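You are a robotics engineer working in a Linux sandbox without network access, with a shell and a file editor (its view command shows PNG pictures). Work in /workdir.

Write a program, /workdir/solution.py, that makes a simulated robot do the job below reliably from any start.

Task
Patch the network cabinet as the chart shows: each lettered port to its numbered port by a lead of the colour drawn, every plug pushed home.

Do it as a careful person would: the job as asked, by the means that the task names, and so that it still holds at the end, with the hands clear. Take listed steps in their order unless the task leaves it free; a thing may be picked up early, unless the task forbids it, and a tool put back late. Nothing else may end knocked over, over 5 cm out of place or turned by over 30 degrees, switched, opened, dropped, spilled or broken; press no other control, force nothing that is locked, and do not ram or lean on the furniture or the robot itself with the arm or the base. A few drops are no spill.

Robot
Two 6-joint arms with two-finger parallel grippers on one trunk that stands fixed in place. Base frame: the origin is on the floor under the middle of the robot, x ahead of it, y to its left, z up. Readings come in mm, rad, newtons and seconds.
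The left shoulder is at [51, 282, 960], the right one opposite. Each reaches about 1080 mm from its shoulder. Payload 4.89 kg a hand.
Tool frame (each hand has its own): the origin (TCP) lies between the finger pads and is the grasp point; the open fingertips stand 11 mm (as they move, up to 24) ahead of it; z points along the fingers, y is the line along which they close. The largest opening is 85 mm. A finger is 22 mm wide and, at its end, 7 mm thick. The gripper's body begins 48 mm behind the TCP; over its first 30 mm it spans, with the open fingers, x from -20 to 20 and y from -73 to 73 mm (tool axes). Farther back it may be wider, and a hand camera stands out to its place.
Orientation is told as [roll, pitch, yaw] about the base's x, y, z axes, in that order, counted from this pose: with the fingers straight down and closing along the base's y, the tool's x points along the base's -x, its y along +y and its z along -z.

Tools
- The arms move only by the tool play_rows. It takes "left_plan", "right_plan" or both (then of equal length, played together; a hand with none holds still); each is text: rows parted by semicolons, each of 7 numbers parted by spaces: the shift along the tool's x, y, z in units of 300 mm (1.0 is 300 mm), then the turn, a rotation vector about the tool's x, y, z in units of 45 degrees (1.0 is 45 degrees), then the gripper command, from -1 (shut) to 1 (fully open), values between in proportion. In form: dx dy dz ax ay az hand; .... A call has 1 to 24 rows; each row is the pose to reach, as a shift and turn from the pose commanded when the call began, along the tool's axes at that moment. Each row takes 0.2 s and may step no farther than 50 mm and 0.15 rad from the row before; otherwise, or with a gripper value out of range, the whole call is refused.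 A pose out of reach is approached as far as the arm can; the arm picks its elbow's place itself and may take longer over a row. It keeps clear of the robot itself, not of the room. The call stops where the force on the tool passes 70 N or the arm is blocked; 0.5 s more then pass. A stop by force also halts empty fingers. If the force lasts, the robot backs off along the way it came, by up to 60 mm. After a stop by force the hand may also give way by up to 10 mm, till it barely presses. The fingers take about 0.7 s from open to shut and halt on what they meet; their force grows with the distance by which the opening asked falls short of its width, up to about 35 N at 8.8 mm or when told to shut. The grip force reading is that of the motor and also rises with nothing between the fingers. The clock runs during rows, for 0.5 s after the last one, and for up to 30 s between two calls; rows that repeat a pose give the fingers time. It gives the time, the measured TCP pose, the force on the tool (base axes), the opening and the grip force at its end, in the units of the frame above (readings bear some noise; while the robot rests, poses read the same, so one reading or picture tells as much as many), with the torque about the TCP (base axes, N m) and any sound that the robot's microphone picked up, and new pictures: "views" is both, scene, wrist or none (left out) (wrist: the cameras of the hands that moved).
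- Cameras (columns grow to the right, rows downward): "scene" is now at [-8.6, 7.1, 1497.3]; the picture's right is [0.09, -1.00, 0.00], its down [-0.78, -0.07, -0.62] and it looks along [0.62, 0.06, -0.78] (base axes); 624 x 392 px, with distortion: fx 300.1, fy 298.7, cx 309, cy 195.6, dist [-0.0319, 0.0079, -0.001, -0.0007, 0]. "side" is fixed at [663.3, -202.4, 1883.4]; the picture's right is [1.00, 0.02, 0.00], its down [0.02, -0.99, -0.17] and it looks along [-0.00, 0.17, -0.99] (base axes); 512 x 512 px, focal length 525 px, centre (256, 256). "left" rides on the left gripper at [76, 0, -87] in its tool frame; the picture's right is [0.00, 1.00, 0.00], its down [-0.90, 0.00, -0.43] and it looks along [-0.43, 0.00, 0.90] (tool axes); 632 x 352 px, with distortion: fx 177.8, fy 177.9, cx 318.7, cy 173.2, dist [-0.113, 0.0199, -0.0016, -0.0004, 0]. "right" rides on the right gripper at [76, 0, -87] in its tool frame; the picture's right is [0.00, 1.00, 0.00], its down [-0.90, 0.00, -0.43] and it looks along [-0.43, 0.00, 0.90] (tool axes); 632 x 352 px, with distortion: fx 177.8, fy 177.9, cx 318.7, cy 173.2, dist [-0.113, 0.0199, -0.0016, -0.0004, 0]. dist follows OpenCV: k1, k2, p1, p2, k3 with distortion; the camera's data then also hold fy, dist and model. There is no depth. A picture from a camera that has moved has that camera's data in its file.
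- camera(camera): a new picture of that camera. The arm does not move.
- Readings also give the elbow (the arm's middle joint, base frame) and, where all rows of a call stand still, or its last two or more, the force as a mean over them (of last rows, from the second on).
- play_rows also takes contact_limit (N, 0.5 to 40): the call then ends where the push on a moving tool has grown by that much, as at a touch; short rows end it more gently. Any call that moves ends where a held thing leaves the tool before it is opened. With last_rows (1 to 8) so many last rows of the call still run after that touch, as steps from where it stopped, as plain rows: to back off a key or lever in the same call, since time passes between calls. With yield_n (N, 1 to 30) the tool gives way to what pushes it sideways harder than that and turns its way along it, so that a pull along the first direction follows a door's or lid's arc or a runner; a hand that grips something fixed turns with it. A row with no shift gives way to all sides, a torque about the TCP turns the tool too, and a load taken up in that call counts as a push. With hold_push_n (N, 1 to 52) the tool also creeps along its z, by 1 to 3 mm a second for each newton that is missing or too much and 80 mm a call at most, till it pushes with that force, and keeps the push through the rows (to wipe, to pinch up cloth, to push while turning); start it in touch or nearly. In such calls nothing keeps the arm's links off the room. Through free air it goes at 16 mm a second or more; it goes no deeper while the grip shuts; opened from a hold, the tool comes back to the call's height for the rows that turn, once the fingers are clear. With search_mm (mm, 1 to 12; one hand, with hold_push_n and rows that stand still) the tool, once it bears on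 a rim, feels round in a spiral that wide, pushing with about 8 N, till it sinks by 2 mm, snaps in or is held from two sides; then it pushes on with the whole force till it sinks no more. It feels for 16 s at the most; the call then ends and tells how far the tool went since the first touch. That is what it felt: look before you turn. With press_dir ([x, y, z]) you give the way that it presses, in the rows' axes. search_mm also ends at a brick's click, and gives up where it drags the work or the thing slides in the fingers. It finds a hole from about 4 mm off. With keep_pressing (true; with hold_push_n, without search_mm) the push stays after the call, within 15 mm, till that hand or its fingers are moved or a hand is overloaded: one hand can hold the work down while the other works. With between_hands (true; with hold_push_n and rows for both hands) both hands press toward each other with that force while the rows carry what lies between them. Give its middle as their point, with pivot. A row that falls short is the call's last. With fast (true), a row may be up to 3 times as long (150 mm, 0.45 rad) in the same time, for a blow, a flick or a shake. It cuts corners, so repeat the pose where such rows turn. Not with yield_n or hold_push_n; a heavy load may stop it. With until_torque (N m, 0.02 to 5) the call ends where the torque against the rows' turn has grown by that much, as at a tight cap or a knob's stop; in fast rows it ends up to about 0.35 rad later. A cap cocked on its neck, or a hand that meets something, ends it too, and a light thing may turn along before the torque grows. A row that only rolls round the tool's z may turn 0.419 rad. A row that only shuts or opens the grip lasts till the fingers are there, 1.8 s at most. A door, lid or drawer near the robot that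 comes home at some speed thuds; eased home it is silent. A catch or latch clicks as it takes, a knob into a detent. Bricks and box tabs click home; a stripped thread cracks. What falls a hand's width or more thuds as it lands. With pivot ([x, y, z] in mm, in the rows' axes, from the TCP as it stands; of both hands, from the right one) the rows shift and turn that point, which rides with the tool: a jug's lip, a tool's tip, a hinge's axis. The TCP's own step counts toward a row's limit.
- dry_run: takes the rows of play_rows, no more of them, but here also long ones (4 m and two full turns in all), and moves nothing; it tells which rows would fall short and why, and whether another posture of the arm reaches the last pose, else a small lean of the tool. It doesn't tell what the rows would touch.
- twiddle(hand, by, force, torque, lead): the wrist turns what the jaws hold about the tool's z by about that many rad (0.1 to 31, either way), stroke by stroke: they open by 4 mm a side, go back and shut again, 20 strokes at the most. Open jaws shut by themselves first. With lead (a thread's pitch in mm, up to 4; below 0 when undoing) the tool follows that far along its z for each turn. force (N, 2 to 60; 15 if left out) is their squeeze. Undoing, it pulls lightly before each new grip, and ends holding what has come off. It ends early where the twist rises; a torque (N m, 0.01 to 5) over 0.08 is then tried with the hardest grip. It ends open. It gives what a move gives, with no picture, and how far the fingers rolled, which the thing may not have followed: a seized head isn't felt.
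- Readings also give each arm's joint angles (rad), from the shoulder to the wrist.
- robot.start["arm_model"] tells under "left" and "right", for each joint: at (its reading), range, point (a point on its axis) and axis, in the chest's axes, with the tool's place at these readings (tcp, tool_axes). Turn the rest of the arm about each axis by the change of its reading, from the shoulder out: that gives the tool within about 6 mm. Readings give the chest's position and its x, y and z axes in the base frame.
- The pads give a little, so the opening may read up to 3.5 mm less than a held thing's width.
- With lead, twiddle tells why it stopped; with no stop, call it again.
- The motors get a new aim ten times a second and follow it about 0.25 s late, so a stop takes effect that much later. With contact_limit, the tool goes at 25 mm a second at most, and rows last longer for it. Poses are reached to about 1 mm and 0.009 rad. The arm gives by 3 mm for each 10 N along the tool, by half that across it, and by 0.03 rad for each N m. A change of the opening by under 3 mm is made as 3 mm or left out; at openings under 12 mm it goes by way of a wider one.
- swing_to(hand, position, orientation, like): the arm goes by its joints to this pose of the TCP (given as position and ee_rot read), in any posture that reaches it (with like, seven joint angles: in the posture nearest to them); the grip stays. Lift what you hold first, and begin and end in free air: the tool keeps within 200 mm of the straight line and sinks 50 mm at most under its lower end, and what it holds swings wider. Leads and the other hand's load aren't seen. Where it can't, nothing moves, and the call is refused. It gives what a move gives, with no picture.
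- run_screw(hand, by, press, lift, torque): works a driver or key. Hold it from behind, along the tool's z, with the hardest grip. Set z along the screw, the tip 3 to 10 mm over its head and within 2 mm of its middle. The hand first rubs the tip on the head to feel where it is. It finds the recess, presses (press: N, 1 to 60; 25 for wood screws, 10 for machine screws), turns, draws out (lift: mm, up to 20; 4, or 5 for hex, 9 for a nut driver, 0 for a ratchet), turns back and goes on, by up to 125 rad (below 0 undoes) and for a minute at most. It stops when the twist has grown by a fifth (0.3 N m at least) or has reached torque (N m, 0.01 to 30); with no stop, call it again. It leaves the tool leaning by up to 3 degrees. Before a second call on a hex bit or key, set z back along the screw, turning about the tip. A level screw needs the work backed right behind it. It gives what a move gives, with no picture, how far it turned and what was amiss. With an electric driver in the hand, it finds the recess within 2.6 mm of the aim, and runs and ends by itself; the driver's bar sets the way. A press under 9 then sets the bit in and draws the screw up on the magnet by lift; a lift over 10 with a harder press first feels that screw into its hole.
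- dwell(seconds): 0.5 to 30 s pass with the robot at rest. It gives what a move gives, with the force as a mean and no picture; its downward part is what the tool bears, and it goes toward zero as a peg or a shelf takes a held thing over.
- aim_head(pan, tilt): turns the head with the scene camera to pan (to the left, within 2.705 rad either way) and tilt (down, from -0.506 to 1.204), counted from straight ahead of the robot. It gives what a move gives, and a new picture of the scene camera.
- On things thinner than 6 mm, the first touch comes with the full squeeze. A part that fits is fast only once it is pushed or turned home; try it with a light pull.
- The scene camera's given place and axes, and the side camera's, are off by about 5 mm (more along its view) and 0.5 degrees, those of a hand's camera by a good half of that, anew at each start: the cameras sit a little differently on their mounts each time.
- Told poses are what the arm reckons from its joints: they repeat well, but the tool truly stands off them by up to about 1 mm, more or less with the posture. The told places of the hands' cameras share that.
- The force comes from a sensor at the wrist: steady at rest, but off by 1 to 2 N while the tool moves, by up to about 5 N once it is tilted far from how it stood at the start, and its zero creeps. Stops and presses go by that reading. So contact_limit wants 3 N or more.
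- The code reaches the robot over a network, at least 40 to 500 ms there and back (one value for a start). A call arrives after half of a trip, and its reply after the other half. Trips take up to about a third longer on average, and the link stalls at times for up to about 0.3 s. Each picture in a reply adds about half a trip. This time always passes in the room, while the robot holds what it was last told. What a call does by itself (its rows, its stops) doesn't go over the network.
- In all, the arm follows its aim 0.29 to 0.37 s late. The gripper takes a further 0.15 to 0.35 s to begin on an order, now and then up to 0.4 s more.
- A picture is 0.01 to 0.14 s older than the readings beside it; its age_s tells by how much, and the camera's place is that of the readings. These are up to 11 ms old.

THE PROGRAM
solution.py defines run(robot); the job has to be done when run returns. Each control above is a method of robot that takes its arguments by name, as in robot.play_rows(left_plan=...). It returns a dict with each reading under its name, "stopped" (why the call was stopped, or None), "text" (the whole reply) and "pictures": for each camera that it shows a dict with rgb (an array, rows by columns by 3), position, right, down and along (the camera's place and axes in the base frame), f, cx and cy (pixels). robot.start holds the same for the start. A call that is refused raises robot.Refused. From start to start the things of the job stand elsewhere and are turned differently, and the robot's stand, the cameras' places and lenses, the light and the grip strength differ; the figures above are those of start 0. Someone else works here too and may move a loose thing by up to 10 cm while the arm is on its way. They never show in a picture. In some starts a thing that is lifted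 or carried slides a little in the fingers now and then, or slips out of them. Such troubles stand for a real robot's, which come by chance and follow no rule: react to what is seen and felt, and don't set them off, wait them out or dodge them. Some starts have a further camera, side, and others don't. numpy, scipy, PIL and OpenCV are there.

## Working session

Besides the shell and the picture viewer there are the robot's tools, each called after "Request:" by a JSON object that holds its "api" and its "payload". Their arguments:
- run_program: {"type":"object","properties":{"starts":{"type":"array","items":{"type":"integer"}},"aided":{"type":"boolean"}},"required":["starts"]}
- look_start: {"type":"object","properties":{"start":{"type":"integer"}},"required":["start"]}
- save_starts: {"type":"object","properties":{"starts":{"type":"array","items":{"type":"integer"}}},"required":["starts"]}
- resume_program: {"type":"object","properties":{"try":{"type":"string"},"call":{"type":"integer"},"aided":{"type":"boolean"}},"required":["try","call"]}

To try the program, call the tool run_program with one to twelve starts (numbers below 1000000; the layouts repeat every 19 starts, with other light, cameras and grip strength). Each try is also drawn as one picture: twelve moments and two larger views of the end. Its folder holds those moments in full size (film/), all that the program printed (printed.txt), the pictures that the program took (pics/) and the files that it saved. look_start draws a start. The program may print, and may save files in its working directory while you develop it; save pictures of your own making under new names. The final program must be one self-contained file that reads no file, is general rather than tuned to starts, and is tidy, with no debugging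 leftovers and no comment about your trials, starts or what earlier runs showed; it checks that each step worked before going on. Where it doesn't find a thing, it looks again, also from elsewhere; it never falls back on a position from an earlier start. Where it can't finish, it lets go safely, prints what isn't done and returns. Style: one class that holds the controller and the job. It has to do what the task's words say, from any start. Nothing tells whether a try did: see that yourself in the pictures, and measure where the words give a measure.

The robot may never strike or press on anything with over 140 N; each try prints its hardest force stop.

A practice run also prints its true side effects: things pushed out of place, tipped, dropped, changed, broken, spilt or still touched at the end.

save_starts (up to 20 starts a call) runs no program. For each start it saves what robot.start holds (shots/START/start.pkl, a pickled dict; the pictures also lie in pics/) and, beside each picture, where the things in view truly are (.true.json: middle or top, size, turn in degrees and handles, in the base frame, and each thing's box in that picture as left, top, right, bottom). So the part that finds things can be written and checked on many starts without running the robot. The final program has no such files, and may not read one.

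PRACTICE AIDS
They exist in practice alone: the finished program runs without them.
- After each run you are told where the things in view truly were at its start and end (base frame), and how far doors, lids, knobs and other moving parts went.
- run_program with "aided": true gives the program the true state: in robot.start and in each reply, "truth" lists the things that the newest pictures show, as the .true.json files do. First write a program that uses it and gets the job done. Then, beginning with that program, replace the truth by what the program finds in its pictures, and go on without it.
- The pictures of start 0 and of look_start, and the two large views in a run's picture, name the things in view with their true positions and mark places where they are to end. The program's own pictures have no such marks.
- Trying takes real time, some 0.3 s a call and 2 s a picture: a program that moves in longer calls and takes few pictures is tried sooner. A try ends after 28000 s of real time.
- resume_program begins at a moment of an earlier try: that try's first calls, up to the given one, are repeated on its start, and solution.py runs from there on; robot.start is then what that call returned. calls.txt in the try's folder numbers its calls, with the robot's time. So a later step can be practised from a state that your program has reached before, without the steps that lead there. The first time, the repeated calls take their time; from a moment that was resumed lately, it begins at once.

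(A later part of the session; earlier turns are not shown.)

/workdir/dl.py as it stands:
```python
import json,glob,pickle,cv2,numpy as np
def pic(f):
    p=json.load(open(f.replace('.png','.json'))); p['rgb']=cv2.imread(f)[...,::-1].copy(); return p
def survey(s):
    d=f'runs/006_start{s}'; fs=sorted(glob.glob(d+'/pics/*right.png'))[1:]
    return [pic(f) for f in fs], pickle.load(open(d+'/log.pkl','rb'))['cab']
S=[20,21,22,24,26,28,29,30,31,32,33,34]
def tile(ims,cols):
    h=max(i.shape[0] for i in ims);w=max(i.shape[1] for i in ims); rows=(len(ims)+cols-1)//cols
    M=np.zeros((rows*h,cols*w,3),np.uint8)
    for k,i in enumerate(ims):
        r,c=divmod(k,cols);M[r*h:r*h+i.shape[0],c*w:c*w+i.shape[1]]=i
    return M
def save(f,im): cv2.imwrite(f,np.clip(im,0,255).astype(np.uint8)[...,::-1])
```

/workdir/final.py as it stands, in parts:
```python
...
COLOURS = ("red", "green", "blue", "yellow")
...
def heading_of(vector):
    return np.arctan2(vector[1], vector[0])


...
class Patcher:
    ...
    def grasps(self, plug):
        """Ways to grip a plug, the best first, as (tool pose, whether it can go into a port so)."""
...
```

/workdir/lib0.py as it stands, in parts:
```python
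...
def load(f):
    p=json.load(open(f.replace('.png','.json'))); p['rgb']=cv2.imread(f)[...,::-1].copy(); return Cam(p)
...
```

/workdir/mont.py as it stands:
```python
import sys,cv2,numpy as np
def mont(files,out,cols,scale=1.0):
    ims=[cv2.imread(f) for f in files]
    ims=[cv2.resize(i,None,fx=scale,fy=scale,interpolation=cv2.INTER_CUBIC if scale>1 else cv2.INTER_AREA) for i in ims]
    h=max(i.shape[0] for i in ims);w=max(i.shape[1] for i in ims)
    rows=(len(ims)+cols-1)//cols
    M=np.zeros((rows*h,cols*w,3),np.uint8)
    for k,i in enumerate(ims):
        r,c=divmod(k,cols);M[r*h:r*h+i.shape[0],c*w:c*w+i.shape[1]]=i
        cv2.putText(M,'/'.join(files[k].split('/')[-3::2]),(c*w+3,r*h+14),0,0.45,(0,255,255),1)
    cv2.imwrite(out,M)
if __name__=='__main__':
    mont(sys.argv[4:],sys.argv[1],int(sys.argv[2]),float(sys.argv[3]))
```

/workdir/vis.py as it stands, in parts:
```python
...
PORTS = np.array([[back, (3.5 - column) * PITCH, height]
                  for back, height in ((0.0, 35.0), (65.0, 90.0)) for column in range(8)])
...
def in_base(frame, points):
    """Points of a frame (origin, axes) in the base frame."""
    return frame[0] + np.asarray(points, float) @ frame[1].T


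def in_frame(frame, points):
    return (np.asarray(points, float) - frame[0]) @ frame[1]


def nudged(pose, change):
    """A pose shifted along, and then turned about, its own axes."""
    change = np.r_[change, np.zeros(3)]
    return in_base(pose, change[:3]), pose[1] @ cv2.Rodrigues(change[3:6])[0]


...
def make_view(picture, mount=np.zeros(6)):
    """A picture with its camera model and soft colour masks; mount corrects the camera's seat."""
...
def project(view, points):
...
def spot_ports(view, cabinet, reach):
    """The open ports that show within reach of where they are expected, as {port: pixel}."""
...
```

View /workdir/v/m.png

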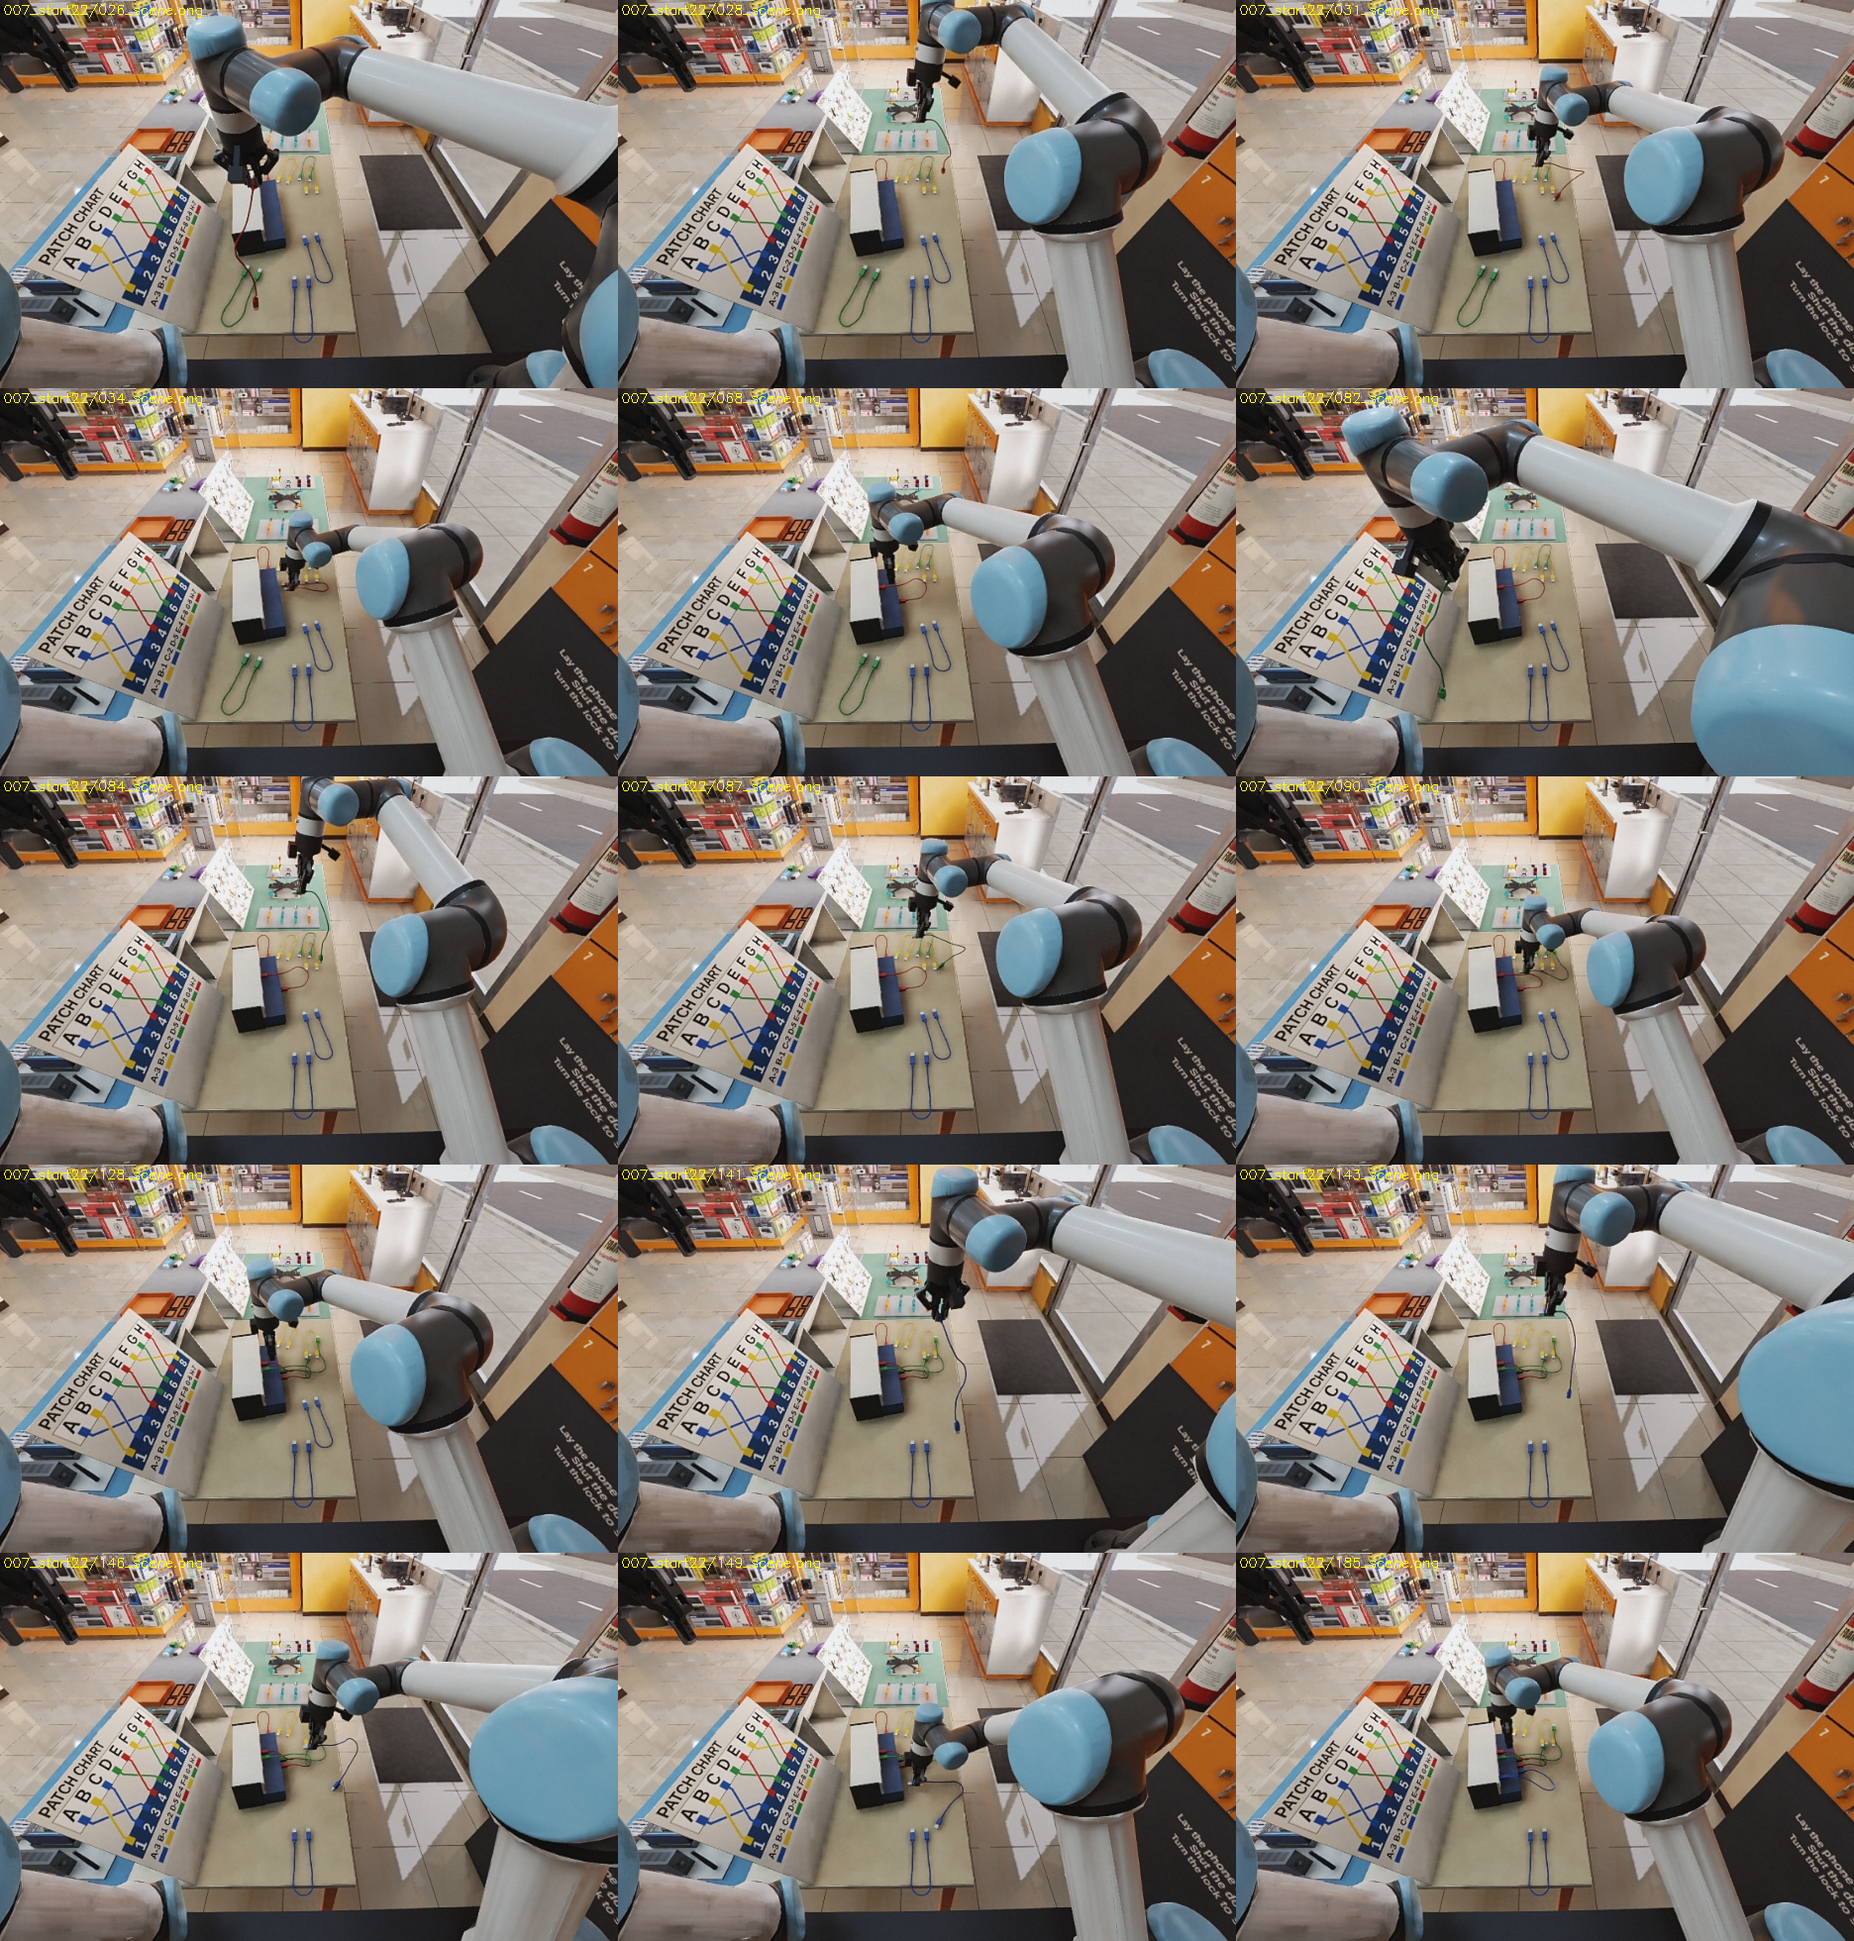

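```bash
cd /workdir && cat > pk.py <<'E'
import glob,json,sys,numpy as np,pickle
from mont import mont
fs=[]
for d in sys.argv[1:]:
    cab,m=pickle.load(open(d+'/cab.pkl','rb'))
    for f in sorted(glob.glob(d+'/pics/*right.png')):
        p=json.load(open(f.replace('.png','.json'))); q=(np.array(p['position'])-cab[0])@cab[1]
        if abs(q[2]-240)<4 and abs(q[0]+100)<30: fs.append(f)
mont(fs,'v/m.png',3,1)
E
python3 pk.py runs/007_start*; grep -h -E "^(tip|in |search|push|fit)" runs/007_start{26,34}/log.txt | sed -e 's/stop .*heard//' -e 's/tcp.*//' | paste -s -d' ' | sed 's/fit/\nfit/g' | cut -c1-700
```

```text
fit [ 30.64 235.59   5.51] [-0.01  0.01 -2.13] 0.19296685746210887 in t 43.4  None w 13.9 F [2.51 0.43 0.5 ]  tip [ 3.43  0.32 -0.2 ] search t 51.3  None w 13.9 F [0.19 0.25 1.3 ]  tip [ 8.9   0.48 -0.17] push15 t 53.0  None w 13.9 F [-15.47   1.82   5.9 ]  tip [ 8.9   0.44 -0.25] push20 t 54.7  None w 13.9 F [-19.06   3.09   7.1 ]  tip [ 8.95  0.46 -0.37] push25 t 56.5  None w 13.9 F [-23.74   1.74   7.9 ]  tip [ 8.97  0.41 -0.36] push30 t 58.2  snap w 13.9 F [-26.01   3.93   6.9 ]  tip [13.4   0.13 -0.82] 
fit [ -93.85 -171.45    6.74] [ 0.04 -0.01 -1.11] 0.1786389517413722 in t 78.9  None w 13.9 F [1.96 1.38 2.7 ]  tip [ 2.04  0.01 -0.19] search t 86.9  None w 13.9 F [-0.36  1.21  1.9 ]  tip [10.33 -0.14 -0.07] push15 t 88.6  snap w 13.9 F [-15.08   2.83   5.4 ]  tip [11.99 -0.23 -0.4 ] 
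fit [183.82 243.4    4.66] [-0.03 -0.02 -1.8 ] 0.14247268029359217 in t 120.5  None w 13.9 F [0.79 0.44 1.3 ]  tip [ 3.07  0.4  -0.07] search t 124.8  None w 13.9 F [ 0.05  0.28 -0.1 ]  tip [ 8.53  0.4  -0.29] push15 t 126.5  None w 13.9 F [-15.16   2.41   4.4 ]  tip [ 8.58  0.4  -0.4 ] push20 t 128.3  None w 13.9 F [-19.47   4.02   5.4 ]  tip [ 8.61  0.35 -0.43] push25 t 130.0  None w 13.9 F [-24.59   2.61   6.3 ]  tip [ 8.76  0.26 -0.42] push30 t 131.8  snap w 13.9 F [-22.63   1.91   5.2 ]  tip [13.42 -0.03 -0.96] 
fit [ -90.03 -187.61    6.5 ] [ 0.03  0.   -1.01] 0.26641621369256474 in t 151.9  None w 13.9 F [0.04 0.64 0.8 ]  tip [ 1.63 -0.25  0.04] search t 156.5  snap w 13.9 F [-1.52 -0.09  1.2 ]  tip [12.79  0.17 -0.31] push15 t 158.3  None w 13.9 F [-12.91   2.52   2.  ]  tip [12.8   0.09 -0.43] push20 t 160.0  None w 13.9 F [-20.01   3.39   3.5 ]  tip [12.89  0.07 -0.59] push25 t 161.8  None w 13.9 F [-24.46   1.73   4.8 ]  tip [12.93  0.16 -0.81] push30 t 163.5  None w 13.9 F [-28.76   2.97   5.5 ]  tip [13.28 -0.05 -1.02] push35 t 165.2  None w 13.9 F [-31.04   1.86   5.2 ]  tip [15.66  0.04 -1.51] 
fit [-107.21  219.01    6.21] [ 0.01 -0.01 -2.  ] 0.22863067872835738 in t 198.3  None w 13.9 F [0.22 0.03 1.  ]  tip [ 2.06  0.39 -0.37] search t 202.6  None w 13.9 F [-0.59  1.18  1.3 ]  tip [ 8.49  0.32 -0.4 ] push15 t 204.4  None w 13.9 F [-16.96   2.36   5.3 ]  tip [ 8.55  0.28 -0.51] push20 t 206.1  None w 13.9 F [-18.55   0.63   5.  ]  tip [ 8.64  0.2  -0.47] push25 t 207.8  None w 13.9 F [-23.14   2.29   6.1 ]  tip [ 8.71  0.2  -0.56] push30 t 209.6  None w 13.9 F [-28.98   2.58   7.5 ]  tip [ 8.72  0.11 -0.75] push35 t 211.3  snap w 13.9 F [-31.53   4.82   6.1 ]  tip [13.77  0.35 -1.44] 
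fit [-136.46  144.9     6.57] [-0.04 -0.   -1.56] 0.28978829611597307 in t 233.6  None w 13.9 F [0.61 0.18 1.2 ]  tip [ 2.63  0.16 -0.39] search t 244.7  None w 13.9 F [-0.49  1.74  1.3 ]  tip [ 8.77 -0.03 -0.22] push15 t 246.5  None w 13.9 F [-14.27   2.54   4.6 ]  tip [ 9.21 -0.01 -0.6 ] push20 t 248.2  None w 13.9 F [-20.28   4.3    6.3 ]  tip [ 9.29 -0.05 -0.59] push25 t 249.9  snap w 13.9 F [-19.     2.14   6.5 ]  tip [13.59 -0.18 -0.56] 
fit [-19.82 214.3    6.15] [-0.01  0.01 -1.16] 0.16078991633903872 in t 47.0  None w 14.0 F [ 2.69 -0.71  0.5 ]  tip [ 4.8  -0.85 -0.  ] push15 t 48.9  None w 14.0 F [-10.17   0.09   3.2 ]  tip [ 9.25 -0.97  0.01] push20 t 50.8  snap w 14.0 F [-17.57  -0.33   4.8 ]  tip [12.2  -0.81 -0.12] 
fit [ -89.86 -173.26    5.65] [ 0.01  0.   -1.12] 0.2005014552378176 in t 74.5  None w 14.0 F [ 1.72 -1.02 -1.6 ]  tip [ 5.46 -0.41 -0.  ] push15 t 76.4  None w 14.0 F [-12.74  -0.3    0.6 ]  tip [ 8.95 -0.67 -0.08] push20 t 78.3  snap w 14.0 F [-18.72   0.96   2.8 ]  tip [13.35 -0.61  0.06] 
fit [ 99.35 269.36   6.43] [-0.04  0.01 -1.44] 0.1629665624673564 in t 114.5  None w 14.0 F [ 0.2  -0.88 -0.3 ]  tip [ 1.2  -0.69 -1.13] search t 119.1  None w 14.0 F [-0.82 -0.79 -0.4 ]  tip [ 7.04 -0.86 -1.11] push15 t 121.0  None w 14.0 F [-14.04   2.38   4.  ]  tip [ 8.29 -0.87 -1.25] push20 t 122.9  None w 14.0 F [-17.95   3.15   4.9 ]  tip [ 8.46 -1.   -1.33] push25 t 124.8  snap w 14.0 F [-23.71   1.51   5.7 ]  tip [12.4  -1.22 -1.43] 
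fit [-54.41 -89.96   5.04] [-0.03 -0.03  2.39] 0.20736026863532175 in t 157.8  None w 14.0 F [-1.59  0.73 -0.1 ]  tip [-8.51 -0.65  0.05] search t 166.4  None w 14.0 F [-1.36 -0.45 -0.3 ]  tip [ 4.27  2.72 -0.25] push15 t 168.3  None w 14.0 F [-15.06   3.37   3.  ]  tip [ 4.41  2.73 -0.26] push20 t 170.2  None w 14.0 F [-16.64   1.29   3.7 ]  tip [ 5.17  2.71 -0.41] push25 t 172.1  None w 14.0 F [-23.37   2.05   6.  ]  tip [ 5.28  2.73 -0.41] push30 t 174.0  None w 14.0 F [-29.17   3.63   7.6 ]  tip [ 5.33  2.64 -0.48] push35 t 175.9  None w 14.0 F [-30.99   4.63   8.9 ]  tip [ 8.36  2.27 -0.18] 
fit [-148.03  199.39    5.47] [-0.   -0.   -1.33] 0.3791482945256418 in t 212.2  None w 14.0 F [-1.26 -0.44  0.2 ]  tip [-5.89  0.24 -0.36] search t 219.9  None w 14.0 F [-1.33  0.16 -0.5 ]  tip [ 3.7   4.58 -0.85] push15 t 221.8  None w 14.0 F [-15.29   2.74   2.3 ]  tip [ 3.7   4.54 -0.9 ] push20 t 223.7  None w 14.0 F [-22.23   3.59   5.2 ]  tip [ 3.76  4.52 -0.98] push25 t 225.7  None w 14.0 F [-23.56   2.94   5.5 ]  tip [ 5.26  4.37 -0.82] push30 t 227.6  snap w 14.0 F [-25.62   3.31   6.1 ]  tip [ 9.33  4.77 -1.12] 
fit [-132.87   71.81    5.14] [-0.02 -0.01 -1.37] 0.18660523904427043 in t 251.8  None w 14.0 F [-1.97 -0.42 -0.5 ]  tip [-1.38 -0.16 -0.66] search t 257.6  snap w 14.0 F [ 0.02 -1.1  -0.6 ]  tip [10.66  2.38  0.13] push15 t 259.5  None w 14.0 F [-14.75   1.49   2.6 ]  tip [11.46  2.47 -0.05] push20 t 261.4  None w 14.0 F [-21.8    2.43   3.4 ]  tip [11.42  2.38 -0.11] push25 t 263.3  None w 14.0 F [-22.55   3.75   4.1 ]  tip [12.97  2.49 -0.27] push30 t 265.2  None w 14.0 F [-25.72   7.93   7.1 ]  tip [18.45  3.19 -0.46] push35 t 267.1  None w 14.4 F [-24.64   9.96   4.6 ]  tip [25.75  4.55 -1.65]
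```

View /workdir/v/m.png

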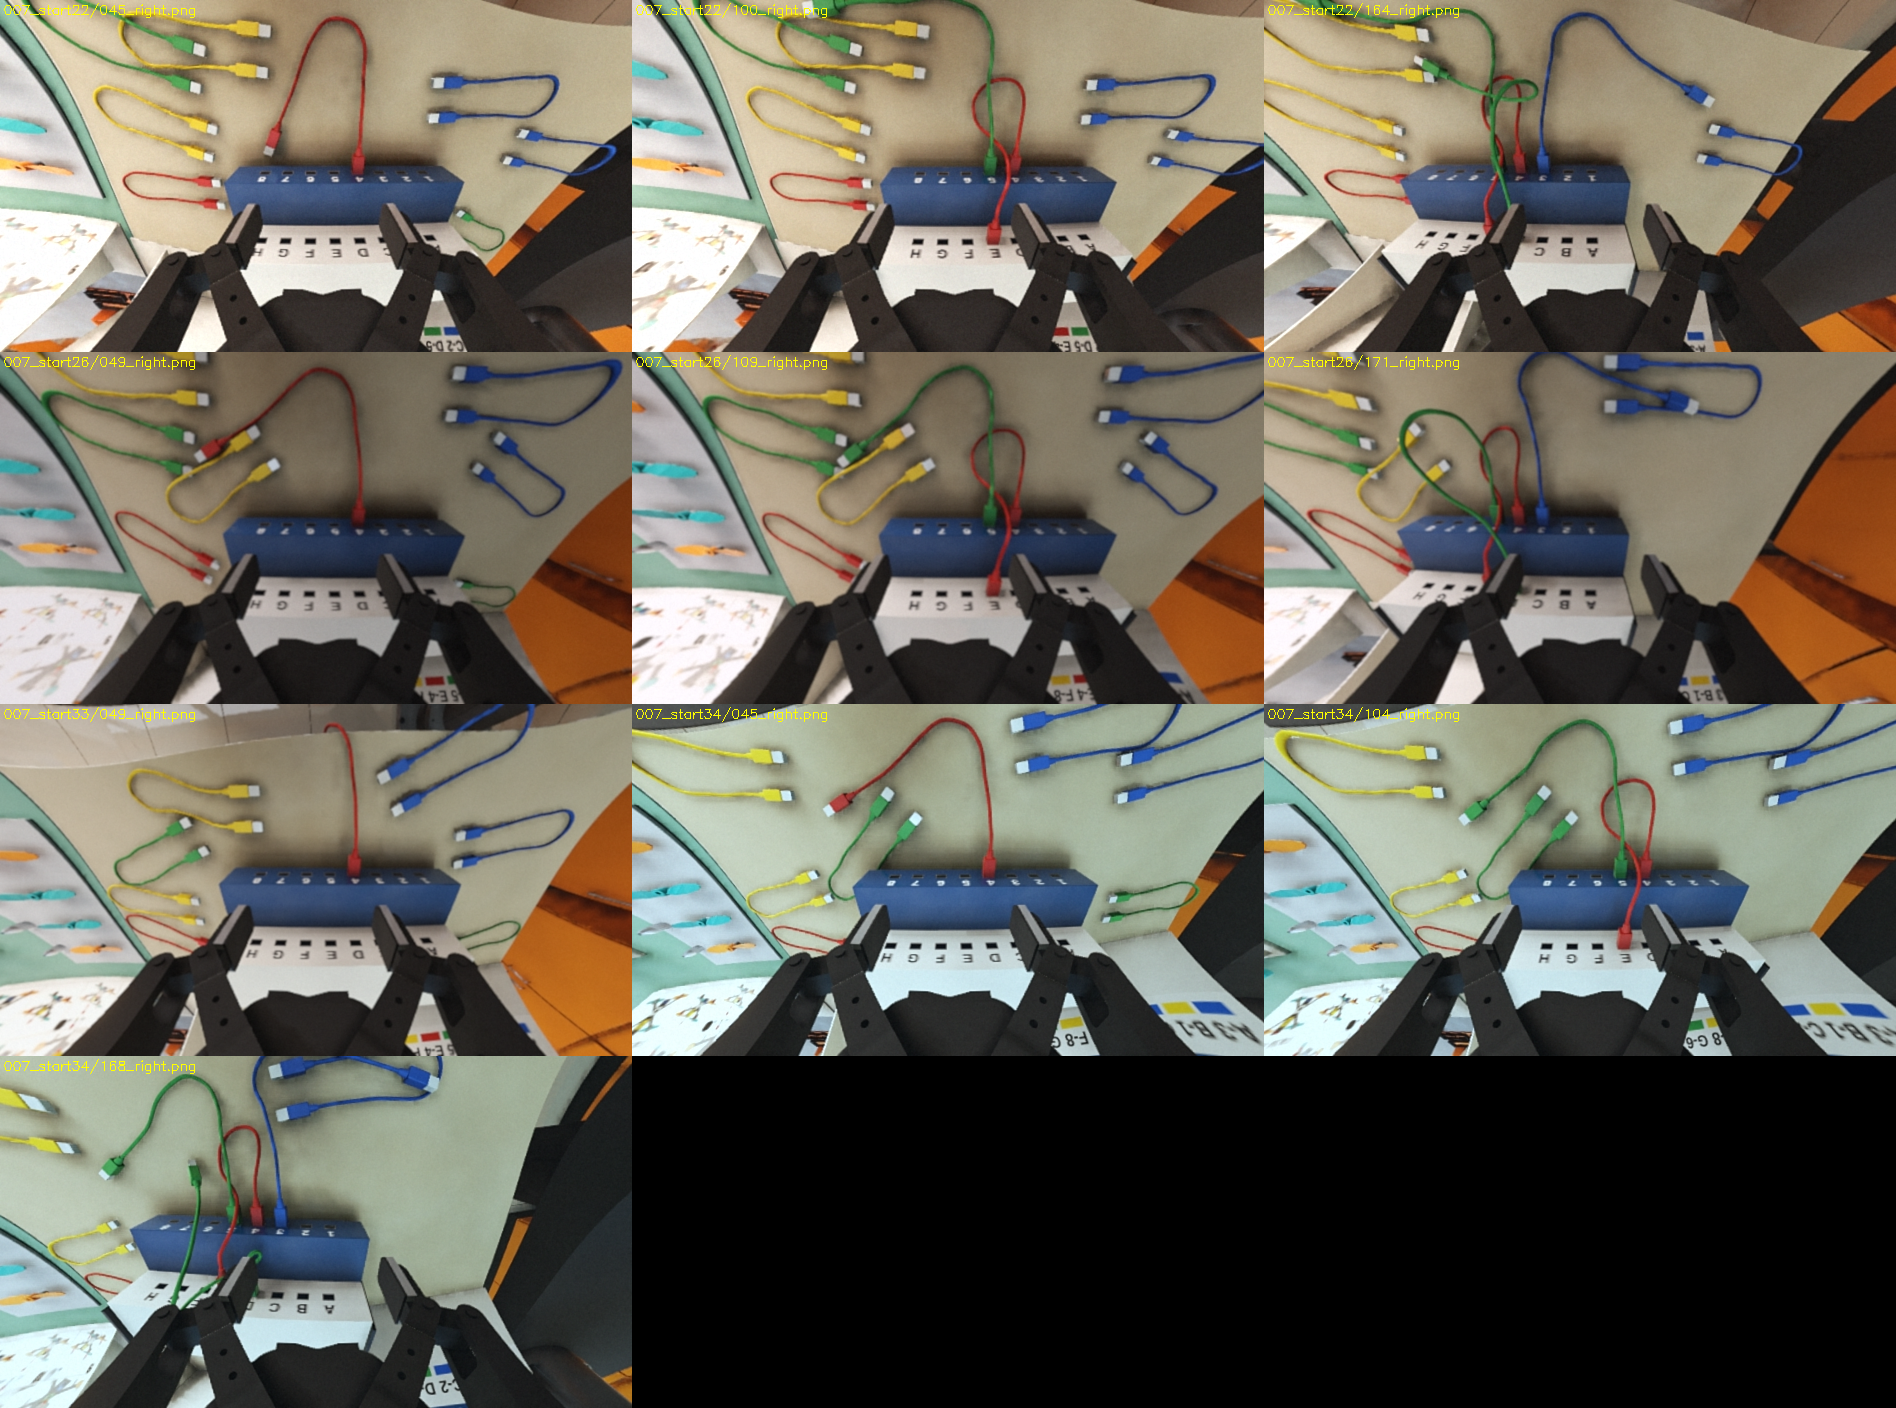

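```bash
cd /workdir && cat > t8.py <<'E'
from vis import *; from dl import *
import sys
np.set_printoptions(precision=1,suppress=True,linewidth=200)
d=sys.argv[1]; cab,m=pickle.load(open(d+'/cab.pkl','rb'))
for f in sorted(glob.glob(d+'/pics/*right.png'))[5:]:
    v=make_view(pic(f),m); sp=spot_ports(v,cab,12)
    if len(sp)<5: continue
    def miss(x): return (project(v,in_base(nudged(cab,[x[0],x[1],0,0,0,x[2]/100]),PORTS[list(sp)]))-np.array(list(sp.values()))).ravel()
    r=least_squares(miss,np.zeros(3),loss='soft_l1',f_scale=0.3); print(f[-13:],len(sp),r.x,np.abs(r.fun).mean().round(2),in_frame(cab,v.position))
E
python3 t8.py runs/007_start34; sed -n '/^fit \[-54/,/^LEAD/p' runs/007_start34/log.txt | cut -c1-150; python3 mont.py v/m.png 3 1 $(ls runs/007_start34/pics/{10[4-9],11?,12?,13?}_*.png | head -9)
```

```text
014_right.png 7 [-0.5  0.2  0.1] 0.09 [  1.2 261.6 310.8]
029_right.png 10 [-0.6 -0.8  0.3] 0.07 [-189.6  -43.4  469.5]
032_right.png 10 [-0.1 -0.7  0.1] 0.05 [-189.8  -44.3  300.1]
045_right.png 12 [ 0.  -0.1  0.4] 0.19 [-97.3 -32.2 239.3]
048_right.png 5 [ 2.   7.2 -8.7] 4.96 [-215.5 -114.5  183.9]
050_right.png 6 [ 0.8 -0.8  0.2] 0.09 [-133.   -78.4  160.4]
059_right.png 9 [0.  0.4 0.2] 0.1 [-61.  -12.3 184.8]
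068_right.png 12 [ 0.3 -0.1  0.2] 0.15 [-56.9   1.7 259.3]
086_right.png 12 [-1.2 -1.1  0.2] 0.06 [-190.6  -74.   470.4]
089_right.png 10 [-0.5 -1.   0.2] 0.16 [-190.4  -73.3  300.2]
104_right.png 9 [ 0.5 -0.4  0.5] 0.15 [-97.2 -62.9 239.3]
108_right.png 6 [-0.1 -0.6  0.1] 0.14 [ -80.4 -191.   207.5]
110_right.png 7 [-0.2 -0.7  0.1] 0.56 [ -15.1 -128.2  183.6]
153_right.png 5 [-4.8  5.3 -3.5] 0.14 [-190.3  105.7  302.2]
168_right.png 5 [-4.3  5.5 -3.2] 0.1 [-97.2  96.9 239.1]
171_right.png 5 [-6.3  5.1 -3.8] 0.24 [-245.9  154.   183.5]
173_right.png 5 [-5.   5.1 -3.5] 0.08 [-158.8  175.6  159.9]
fit [-54.41 -89.96   5.04] [-0.03 -0.03  2.39] 0.20736026863532175
down t 144.4 stop None heard None w 26.4 F [-0.32 -0.74  0.6 ] tcp [-53.22 -90.46  25.81]
shut t 146.1 stop None heard None w 14.0 F [-0.24 -0.53  0.9 ] tcp [-53.32 -90.47  25.71]
held [-4.13  0.   19.31] [-0.99  0.   -0.15]
inhand [-6.68  0.99 10.44] [-0.    0.07 -0.02] 0.45
inhand [-0.29  0.3   0.77] [-0.   -0.   -0.03] 0.64
pre t 156.0 stop None heard None w 14.0 F [-7.56  1.98  1.6 ] tcp [ 30.44  14.94 109.81]
in t 157.8 stop stopped in row 3 (right hand): the force on the tool changed by as much as was asked; the commanded pose now lies on the row's line, a
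tip [-8.51 -0.65  0.05]
search t 166.4 stop stopped in row 2 (right hand): it sank and bears again, or is held from two sides; the commanded pose is now the measured one hear
tip [ 4.27  2.72 -0.25]
push15 t 168.3 stop None heard None w 14.0 F [-15.06   3.37   3.  ] tcp [ 44.28  17.17 110.71]
tip [ 4.41  2.73 -0.26]
push20 t 170.2 stop None heard None w 14.0 F [-16.64   1.29   3.7 ] tcp [ 45.07  17.26 110.61]
tip [ 5.17  2.71 -0.41]
push25 t 172.1 stop None heard None w 14.0 F [-23.37   2.05   6.  ] tcp [ 45.27  17.28 110.71]
tip [ 5.28  2.73 -0.41]
push30 t 174.0 stop None heard None w 14.0 F [-29.17   3.63   7.6 ] tcp [ 45.38  17.19 110.71]
tip [ 5.33  2.64 -0.48]
push35 t 175.9 stop None heard None w 14.0 F [-30.99   4.63   8.9 ] tcp [ 48.33  16.91 110.91]
tip [ 8.36  2.27 -0.18]
open t 178.3 stop None heard None w 23.2 F [-0.95  4.02  0.5 ] tcp [ 47.04  18.58 110.11]
up t 179.8 stop None heard None w 23.6 F [0.5  0.05 0.  ] tcp [ 56.49  18.62 209.21]
LEAD 2 [array([-148.29,  199.33,    5.6 ]), array([-131.84,   68.34,    5.6 ])]
```

View /workdir/v/m.png

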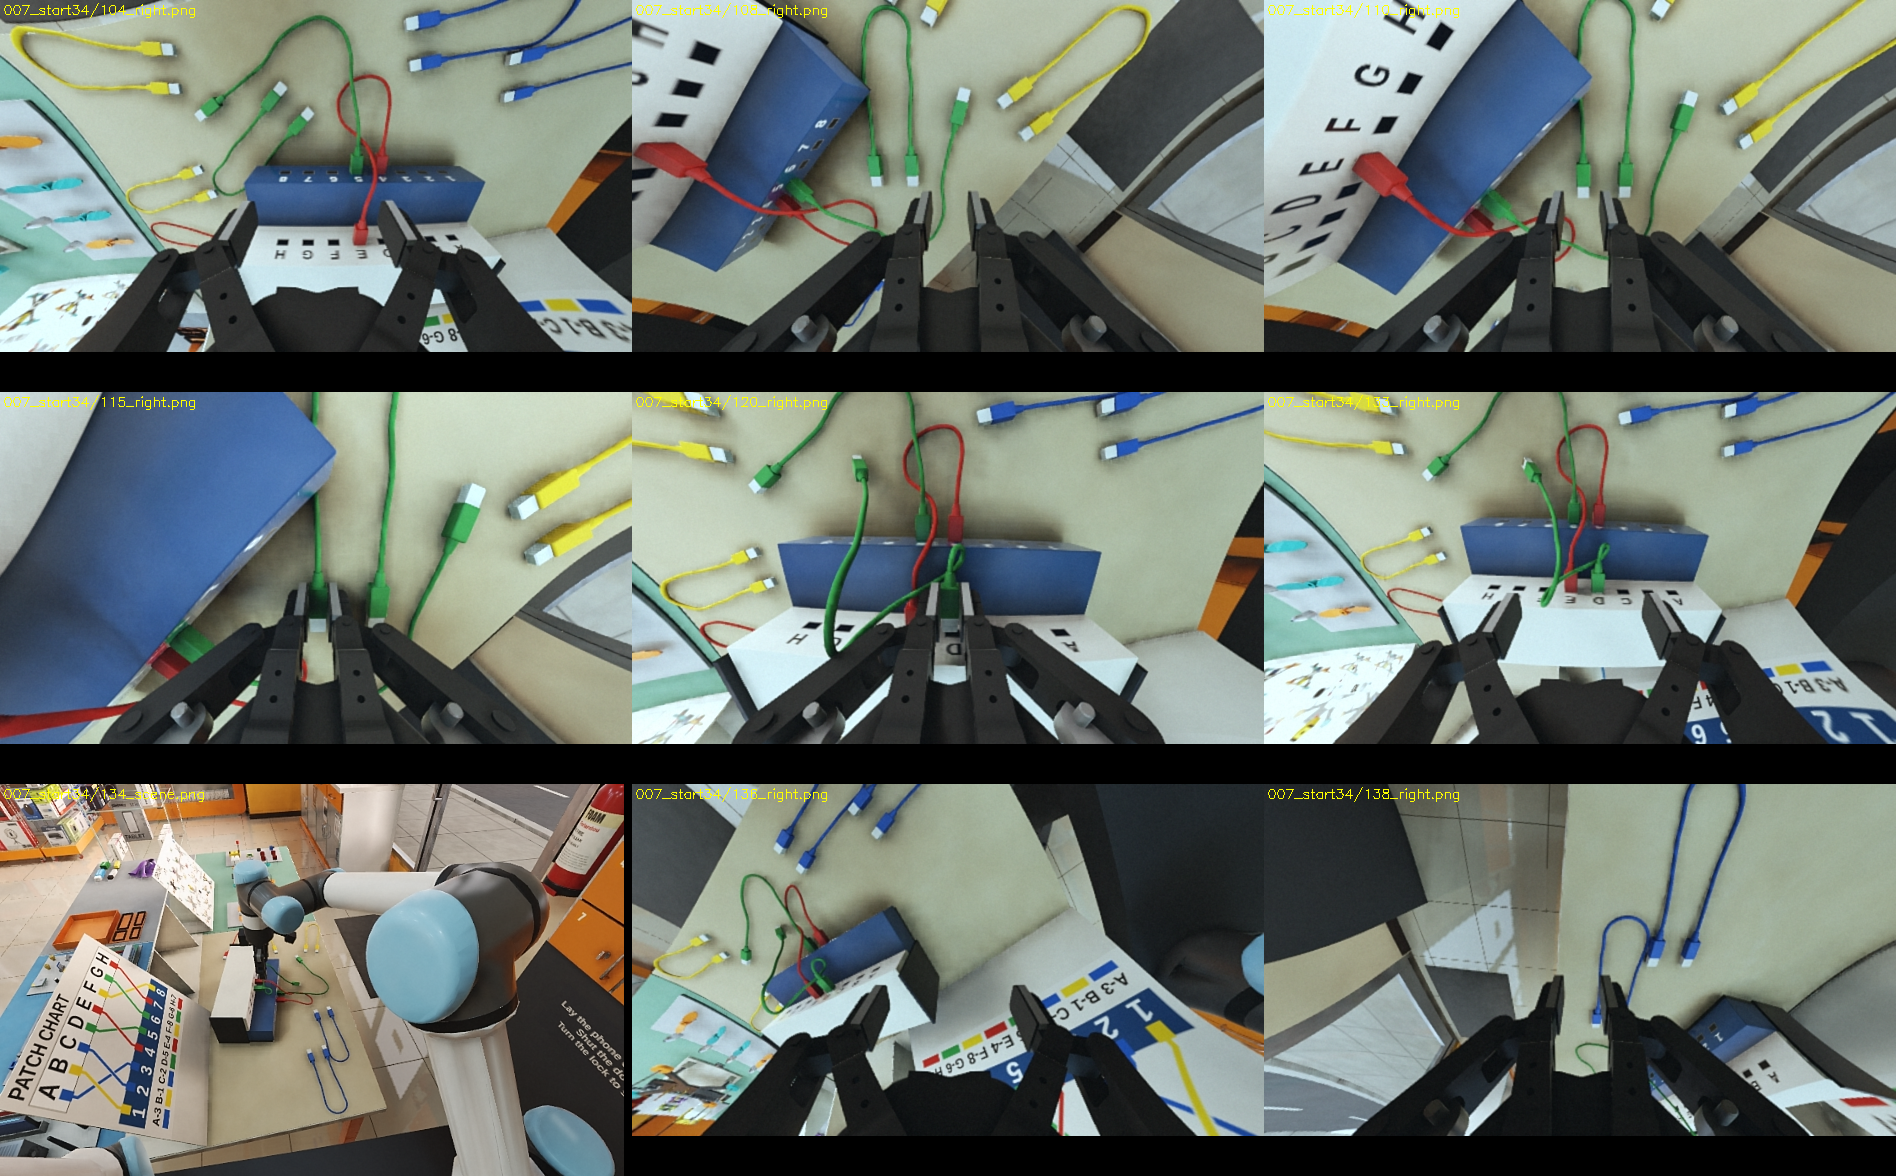

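```bash
cd /workdir
cat > pk.py <<'E'
import glob,json,sys,numpy as np,pickle
from dl import *
ims=[]
for d in sys.argv[1:]:
    cab,m=pickle.load(open(d+'/cab.pkl','rb'))
    for z in (470,300):
      for f in sorted(glob.glob(d+'/pics/*right.png')):
        p=pic(f); q=(np.array(p['position'])-cab[0])@cab[1]
        if abs(q[2]-z)<5 and abs(q[0]+190)<30: ims.append(np.ascontiguousarray(p['rgb'][:220,160:470])); cv2.putText(ims[-1],f[9:16]+f[-13:-9],(2,12),0,0.4,(255,0,255),1)
save('v/m.png',tile(ims,6))
E
python3 pk.py runs/007_start{22,26,34,33}
```

```text
(no output)
```

View /workdir/v/m.png

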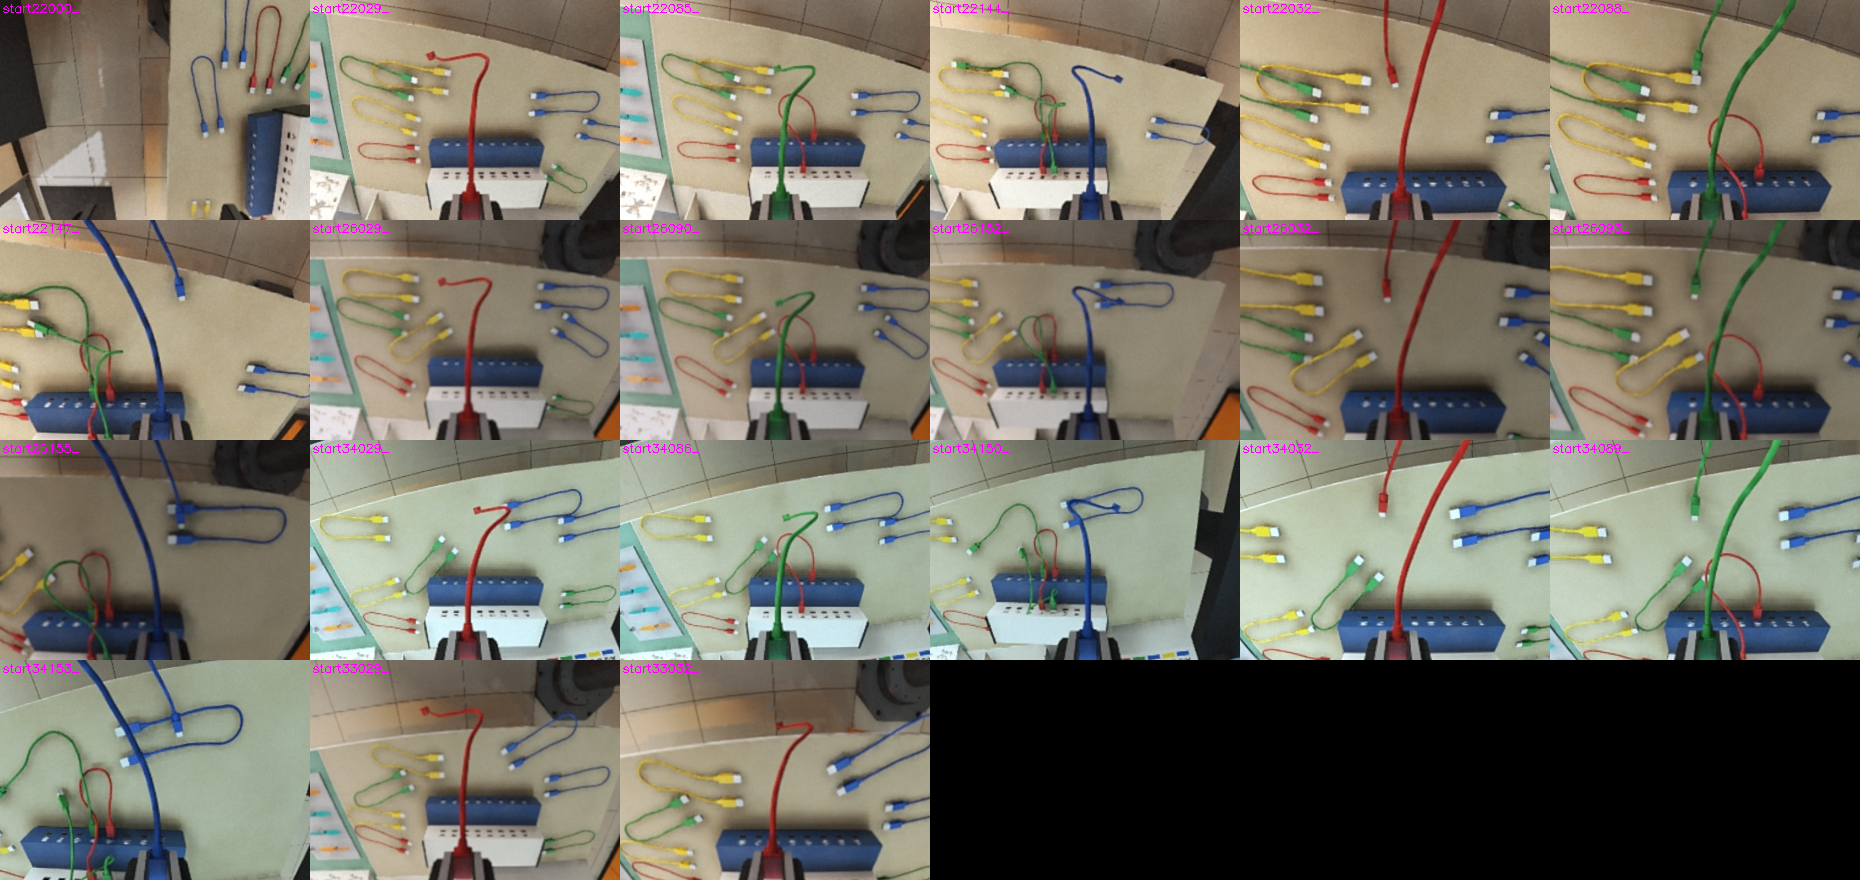

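```bash
cd /workdir
cat > t9.py <<'E'
from final import *; from dl import *
np.set_printoptions(precision=2,suppress=True,linewidth=200)
R=pickle.load(open('fit.pkl','rb')); ALL=pickle.load(open('plugs.pkl','rb'))
st=pickle.load(open('shots/0/start.pkl','rb')); m=st['arm_model']['right']
for i in range(7): print(m['at'][i],m['range'][i],m['point'][i],m['axis'][i])
print(m['tcp'])
for s in S:
    st=pickle.load(open(f'shots/{s%19}/start.pkl','rb')); j=Patcher(SimpleNamespace(start=st)); j.cabinet=cab=R[s][0]
    for p in ALL[s]:
        q=in_frame(cab,p.pose[0])
        if q[0]>300: continue
        pose,d=j.grasps(p)
        if not d:
            L=p.pose[1].T@pose[1][:,2] if pose else None
            print(s,COLOURS[p.colour],p.pose[0][:2].round(),q[:2].round(),round(np.degrees(heading_of(p.pose[1][:,0]))),L,'rev' if pose and (p.pose[1].T@pose[1])[0,0]>0 else '')
E
python3 t9.py
```

```text
0.11973 [-2.96706, 2.96706] [60.0, -420.0, 0.0] [0.0, 0.0, 1.0]
0.08343 [-1.65806, 1.95477] [43.5, -283.0, 0.0] [-0.1194, 0.9929, 0.0]
0.0 [0.0, 0.0] [43.5, -283.0, 0.0] [0.0, 0.0, 0.0]
1.6825 [0.03491, 2.86234] [94.4, -408.8, 423.5] [-0.1194, 0.9929, 0.0]
1.76575 [-1.15192, 4.76475] [476.2, -362.9, 347.5] [0.1194, -0.9929, 0.0]
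1.57097 [-2.96706, 2.96706] [461.0, -236.8, 347.5] [-0.9929, -0.1194, 0.0002]
0.11956 [-3.05433, 3.05433] [560.3, -224.9, 247.5] [-0.0002, -0.0002, -1.0]
[560.3, -224.9, 105.4]
20 yellow [769. -85.] [-143.  -84.] -170 [-0.15  0.   -0.99] rev
20 yellow [759. -43.] [-100.  -80.] -160 [-0.15  0.   -0.99] rev
20 yellow [880.  93.] [  19. -218.] 170 [-0.15 -0.2  -0.97] 
20 yellow [874.  49.] [ -24. -206.] 170 [-0.15 -0.   -0.99] 
20 red [870. 149.] [  76. -215.] 180 [-0.15 -0.29 -0.94] 
20 red [872. 193.] [ 119. -223.] 180 None 
21 yellow [861.  44.] [  48. -233.] 180 [-0.15 -0.   -0.99] 
21 yellow [ 934. -114.] [-104. -318.] 140 [-0.15 -0.   -0.99] 
21 red [859. 192.] [ 196. -221.] -160 [-0.3  -0.28 -0.91] 
21 red [845. 232.] [ 235. -204.] -160 None 
22 red [866. 158.] [  29. -216.] -170 [-0.3  -0.19 -0.94] rev
22 green [886.  14.] [-116. -210.] 170 [-0.15 -0.   -0.99] 
22 yellow [874. 110.] [ -20. -215.] 170 [-0.3  -0.   -0.96] 
22 red [860. 202.] [  73. -218.] -170 [-0.3  -0.28 -0.91] 
22 yellow [864.  64.] [ -63. -198.] 170 [-0.15 -0.   -0.99] 
24 red [943.   7.] [ 243. -190.] 110 [ 0.43 -0.27 -0.86] 
24 red [985.  21.] [ 281. -212.] 110 None 
26 red [939. -85.] [  81. -228.] 110 [ 0.15 -0.1  -0.98] 
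26 red [981. -71.] [ 117. -255.] 110 [ 0.15 -0.29 -0.94] 
28 red [878. 194.] [  77. -238.] -150 None 
28 red [858. 234.] [ 121. -229.] -150 None 
28 yellow [868. 144.] [  31. -216.] 180 [-0.3  -0.19 -0.94] 
28 yellow [872. 100.] [ -13. -210.] -170 [-0.3  -0.   -0.96] 
28 green [878.  68.] [ -45. -208.] -170 [-0.15 -0.   -0.99] 
28 green [898.  28.] [ -89. -217.] -170 [-0.15 -0.   -0.99] 
29 red [ 942. -117.] [  56. -261.] 110 [ 0.15 -0.1  -0.98] 
29 red [ 982. -103.] [  83. -294.] 110 [ 0.15 -0.29 -0.94] 
30 yellow [887.  -1.] [ 116. -240.] 180 [-0.15 -0.   -0.99] 
31 red [ 968. -142.] [  72. -255.] 110 [ 0.15 -0.2  -0.97] 
31 red [ 988. -122.] [ 100. -259.] 120 [ 0.15 -0.29 -0.94] 
31 blue [599.   8.] [-35. 129.] -60 [ 0.15  0.29 -0.94] 
32 yellow [881.  28.] [  43. -230.] -170 [-0.15 -0.   -0.99] 
32 yellow [763. -74.] [ -49. -105.] -140 [-0.15 -0.1  -0.98] rev
32 yellow [873.  72.] [  87. -226.] -170 [-0.15 -0.   -0.99] 
32 red [723. 232.] [259. -90.] -160 [-0.15 -0.   -0.99] 
33 yellow [ 951. -193.] [ 104. -262.] 130 [ 0.15 -0.1  -0.98] 
33 red [ 983. -143.] [ 162. -250.] 110 [ 0.15 -0.2  -0.97] 
33 red [1023. -127.] [ 202. -268.] 110 [ 0.15 -0.39 -0.91] 
34 green [711. -56.] [-53. -90.] -140 [-0.15 -0.   -0.99] 
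34 yellow [883.  37.] [  58. -252.] -170 [-0.15 -0.   -0.99] 
34 yellow [891.  -5.] [  17. -264.] -170 [-0.15 -0.   -0.99] 
34 red [871. 137.] [ 156. -229.] 160 [ 0.   -0.39 -0.92] 
34 red [885. 177.] [ 197. -239.] 160 [-0.15 -0.39 -0.91] 
```

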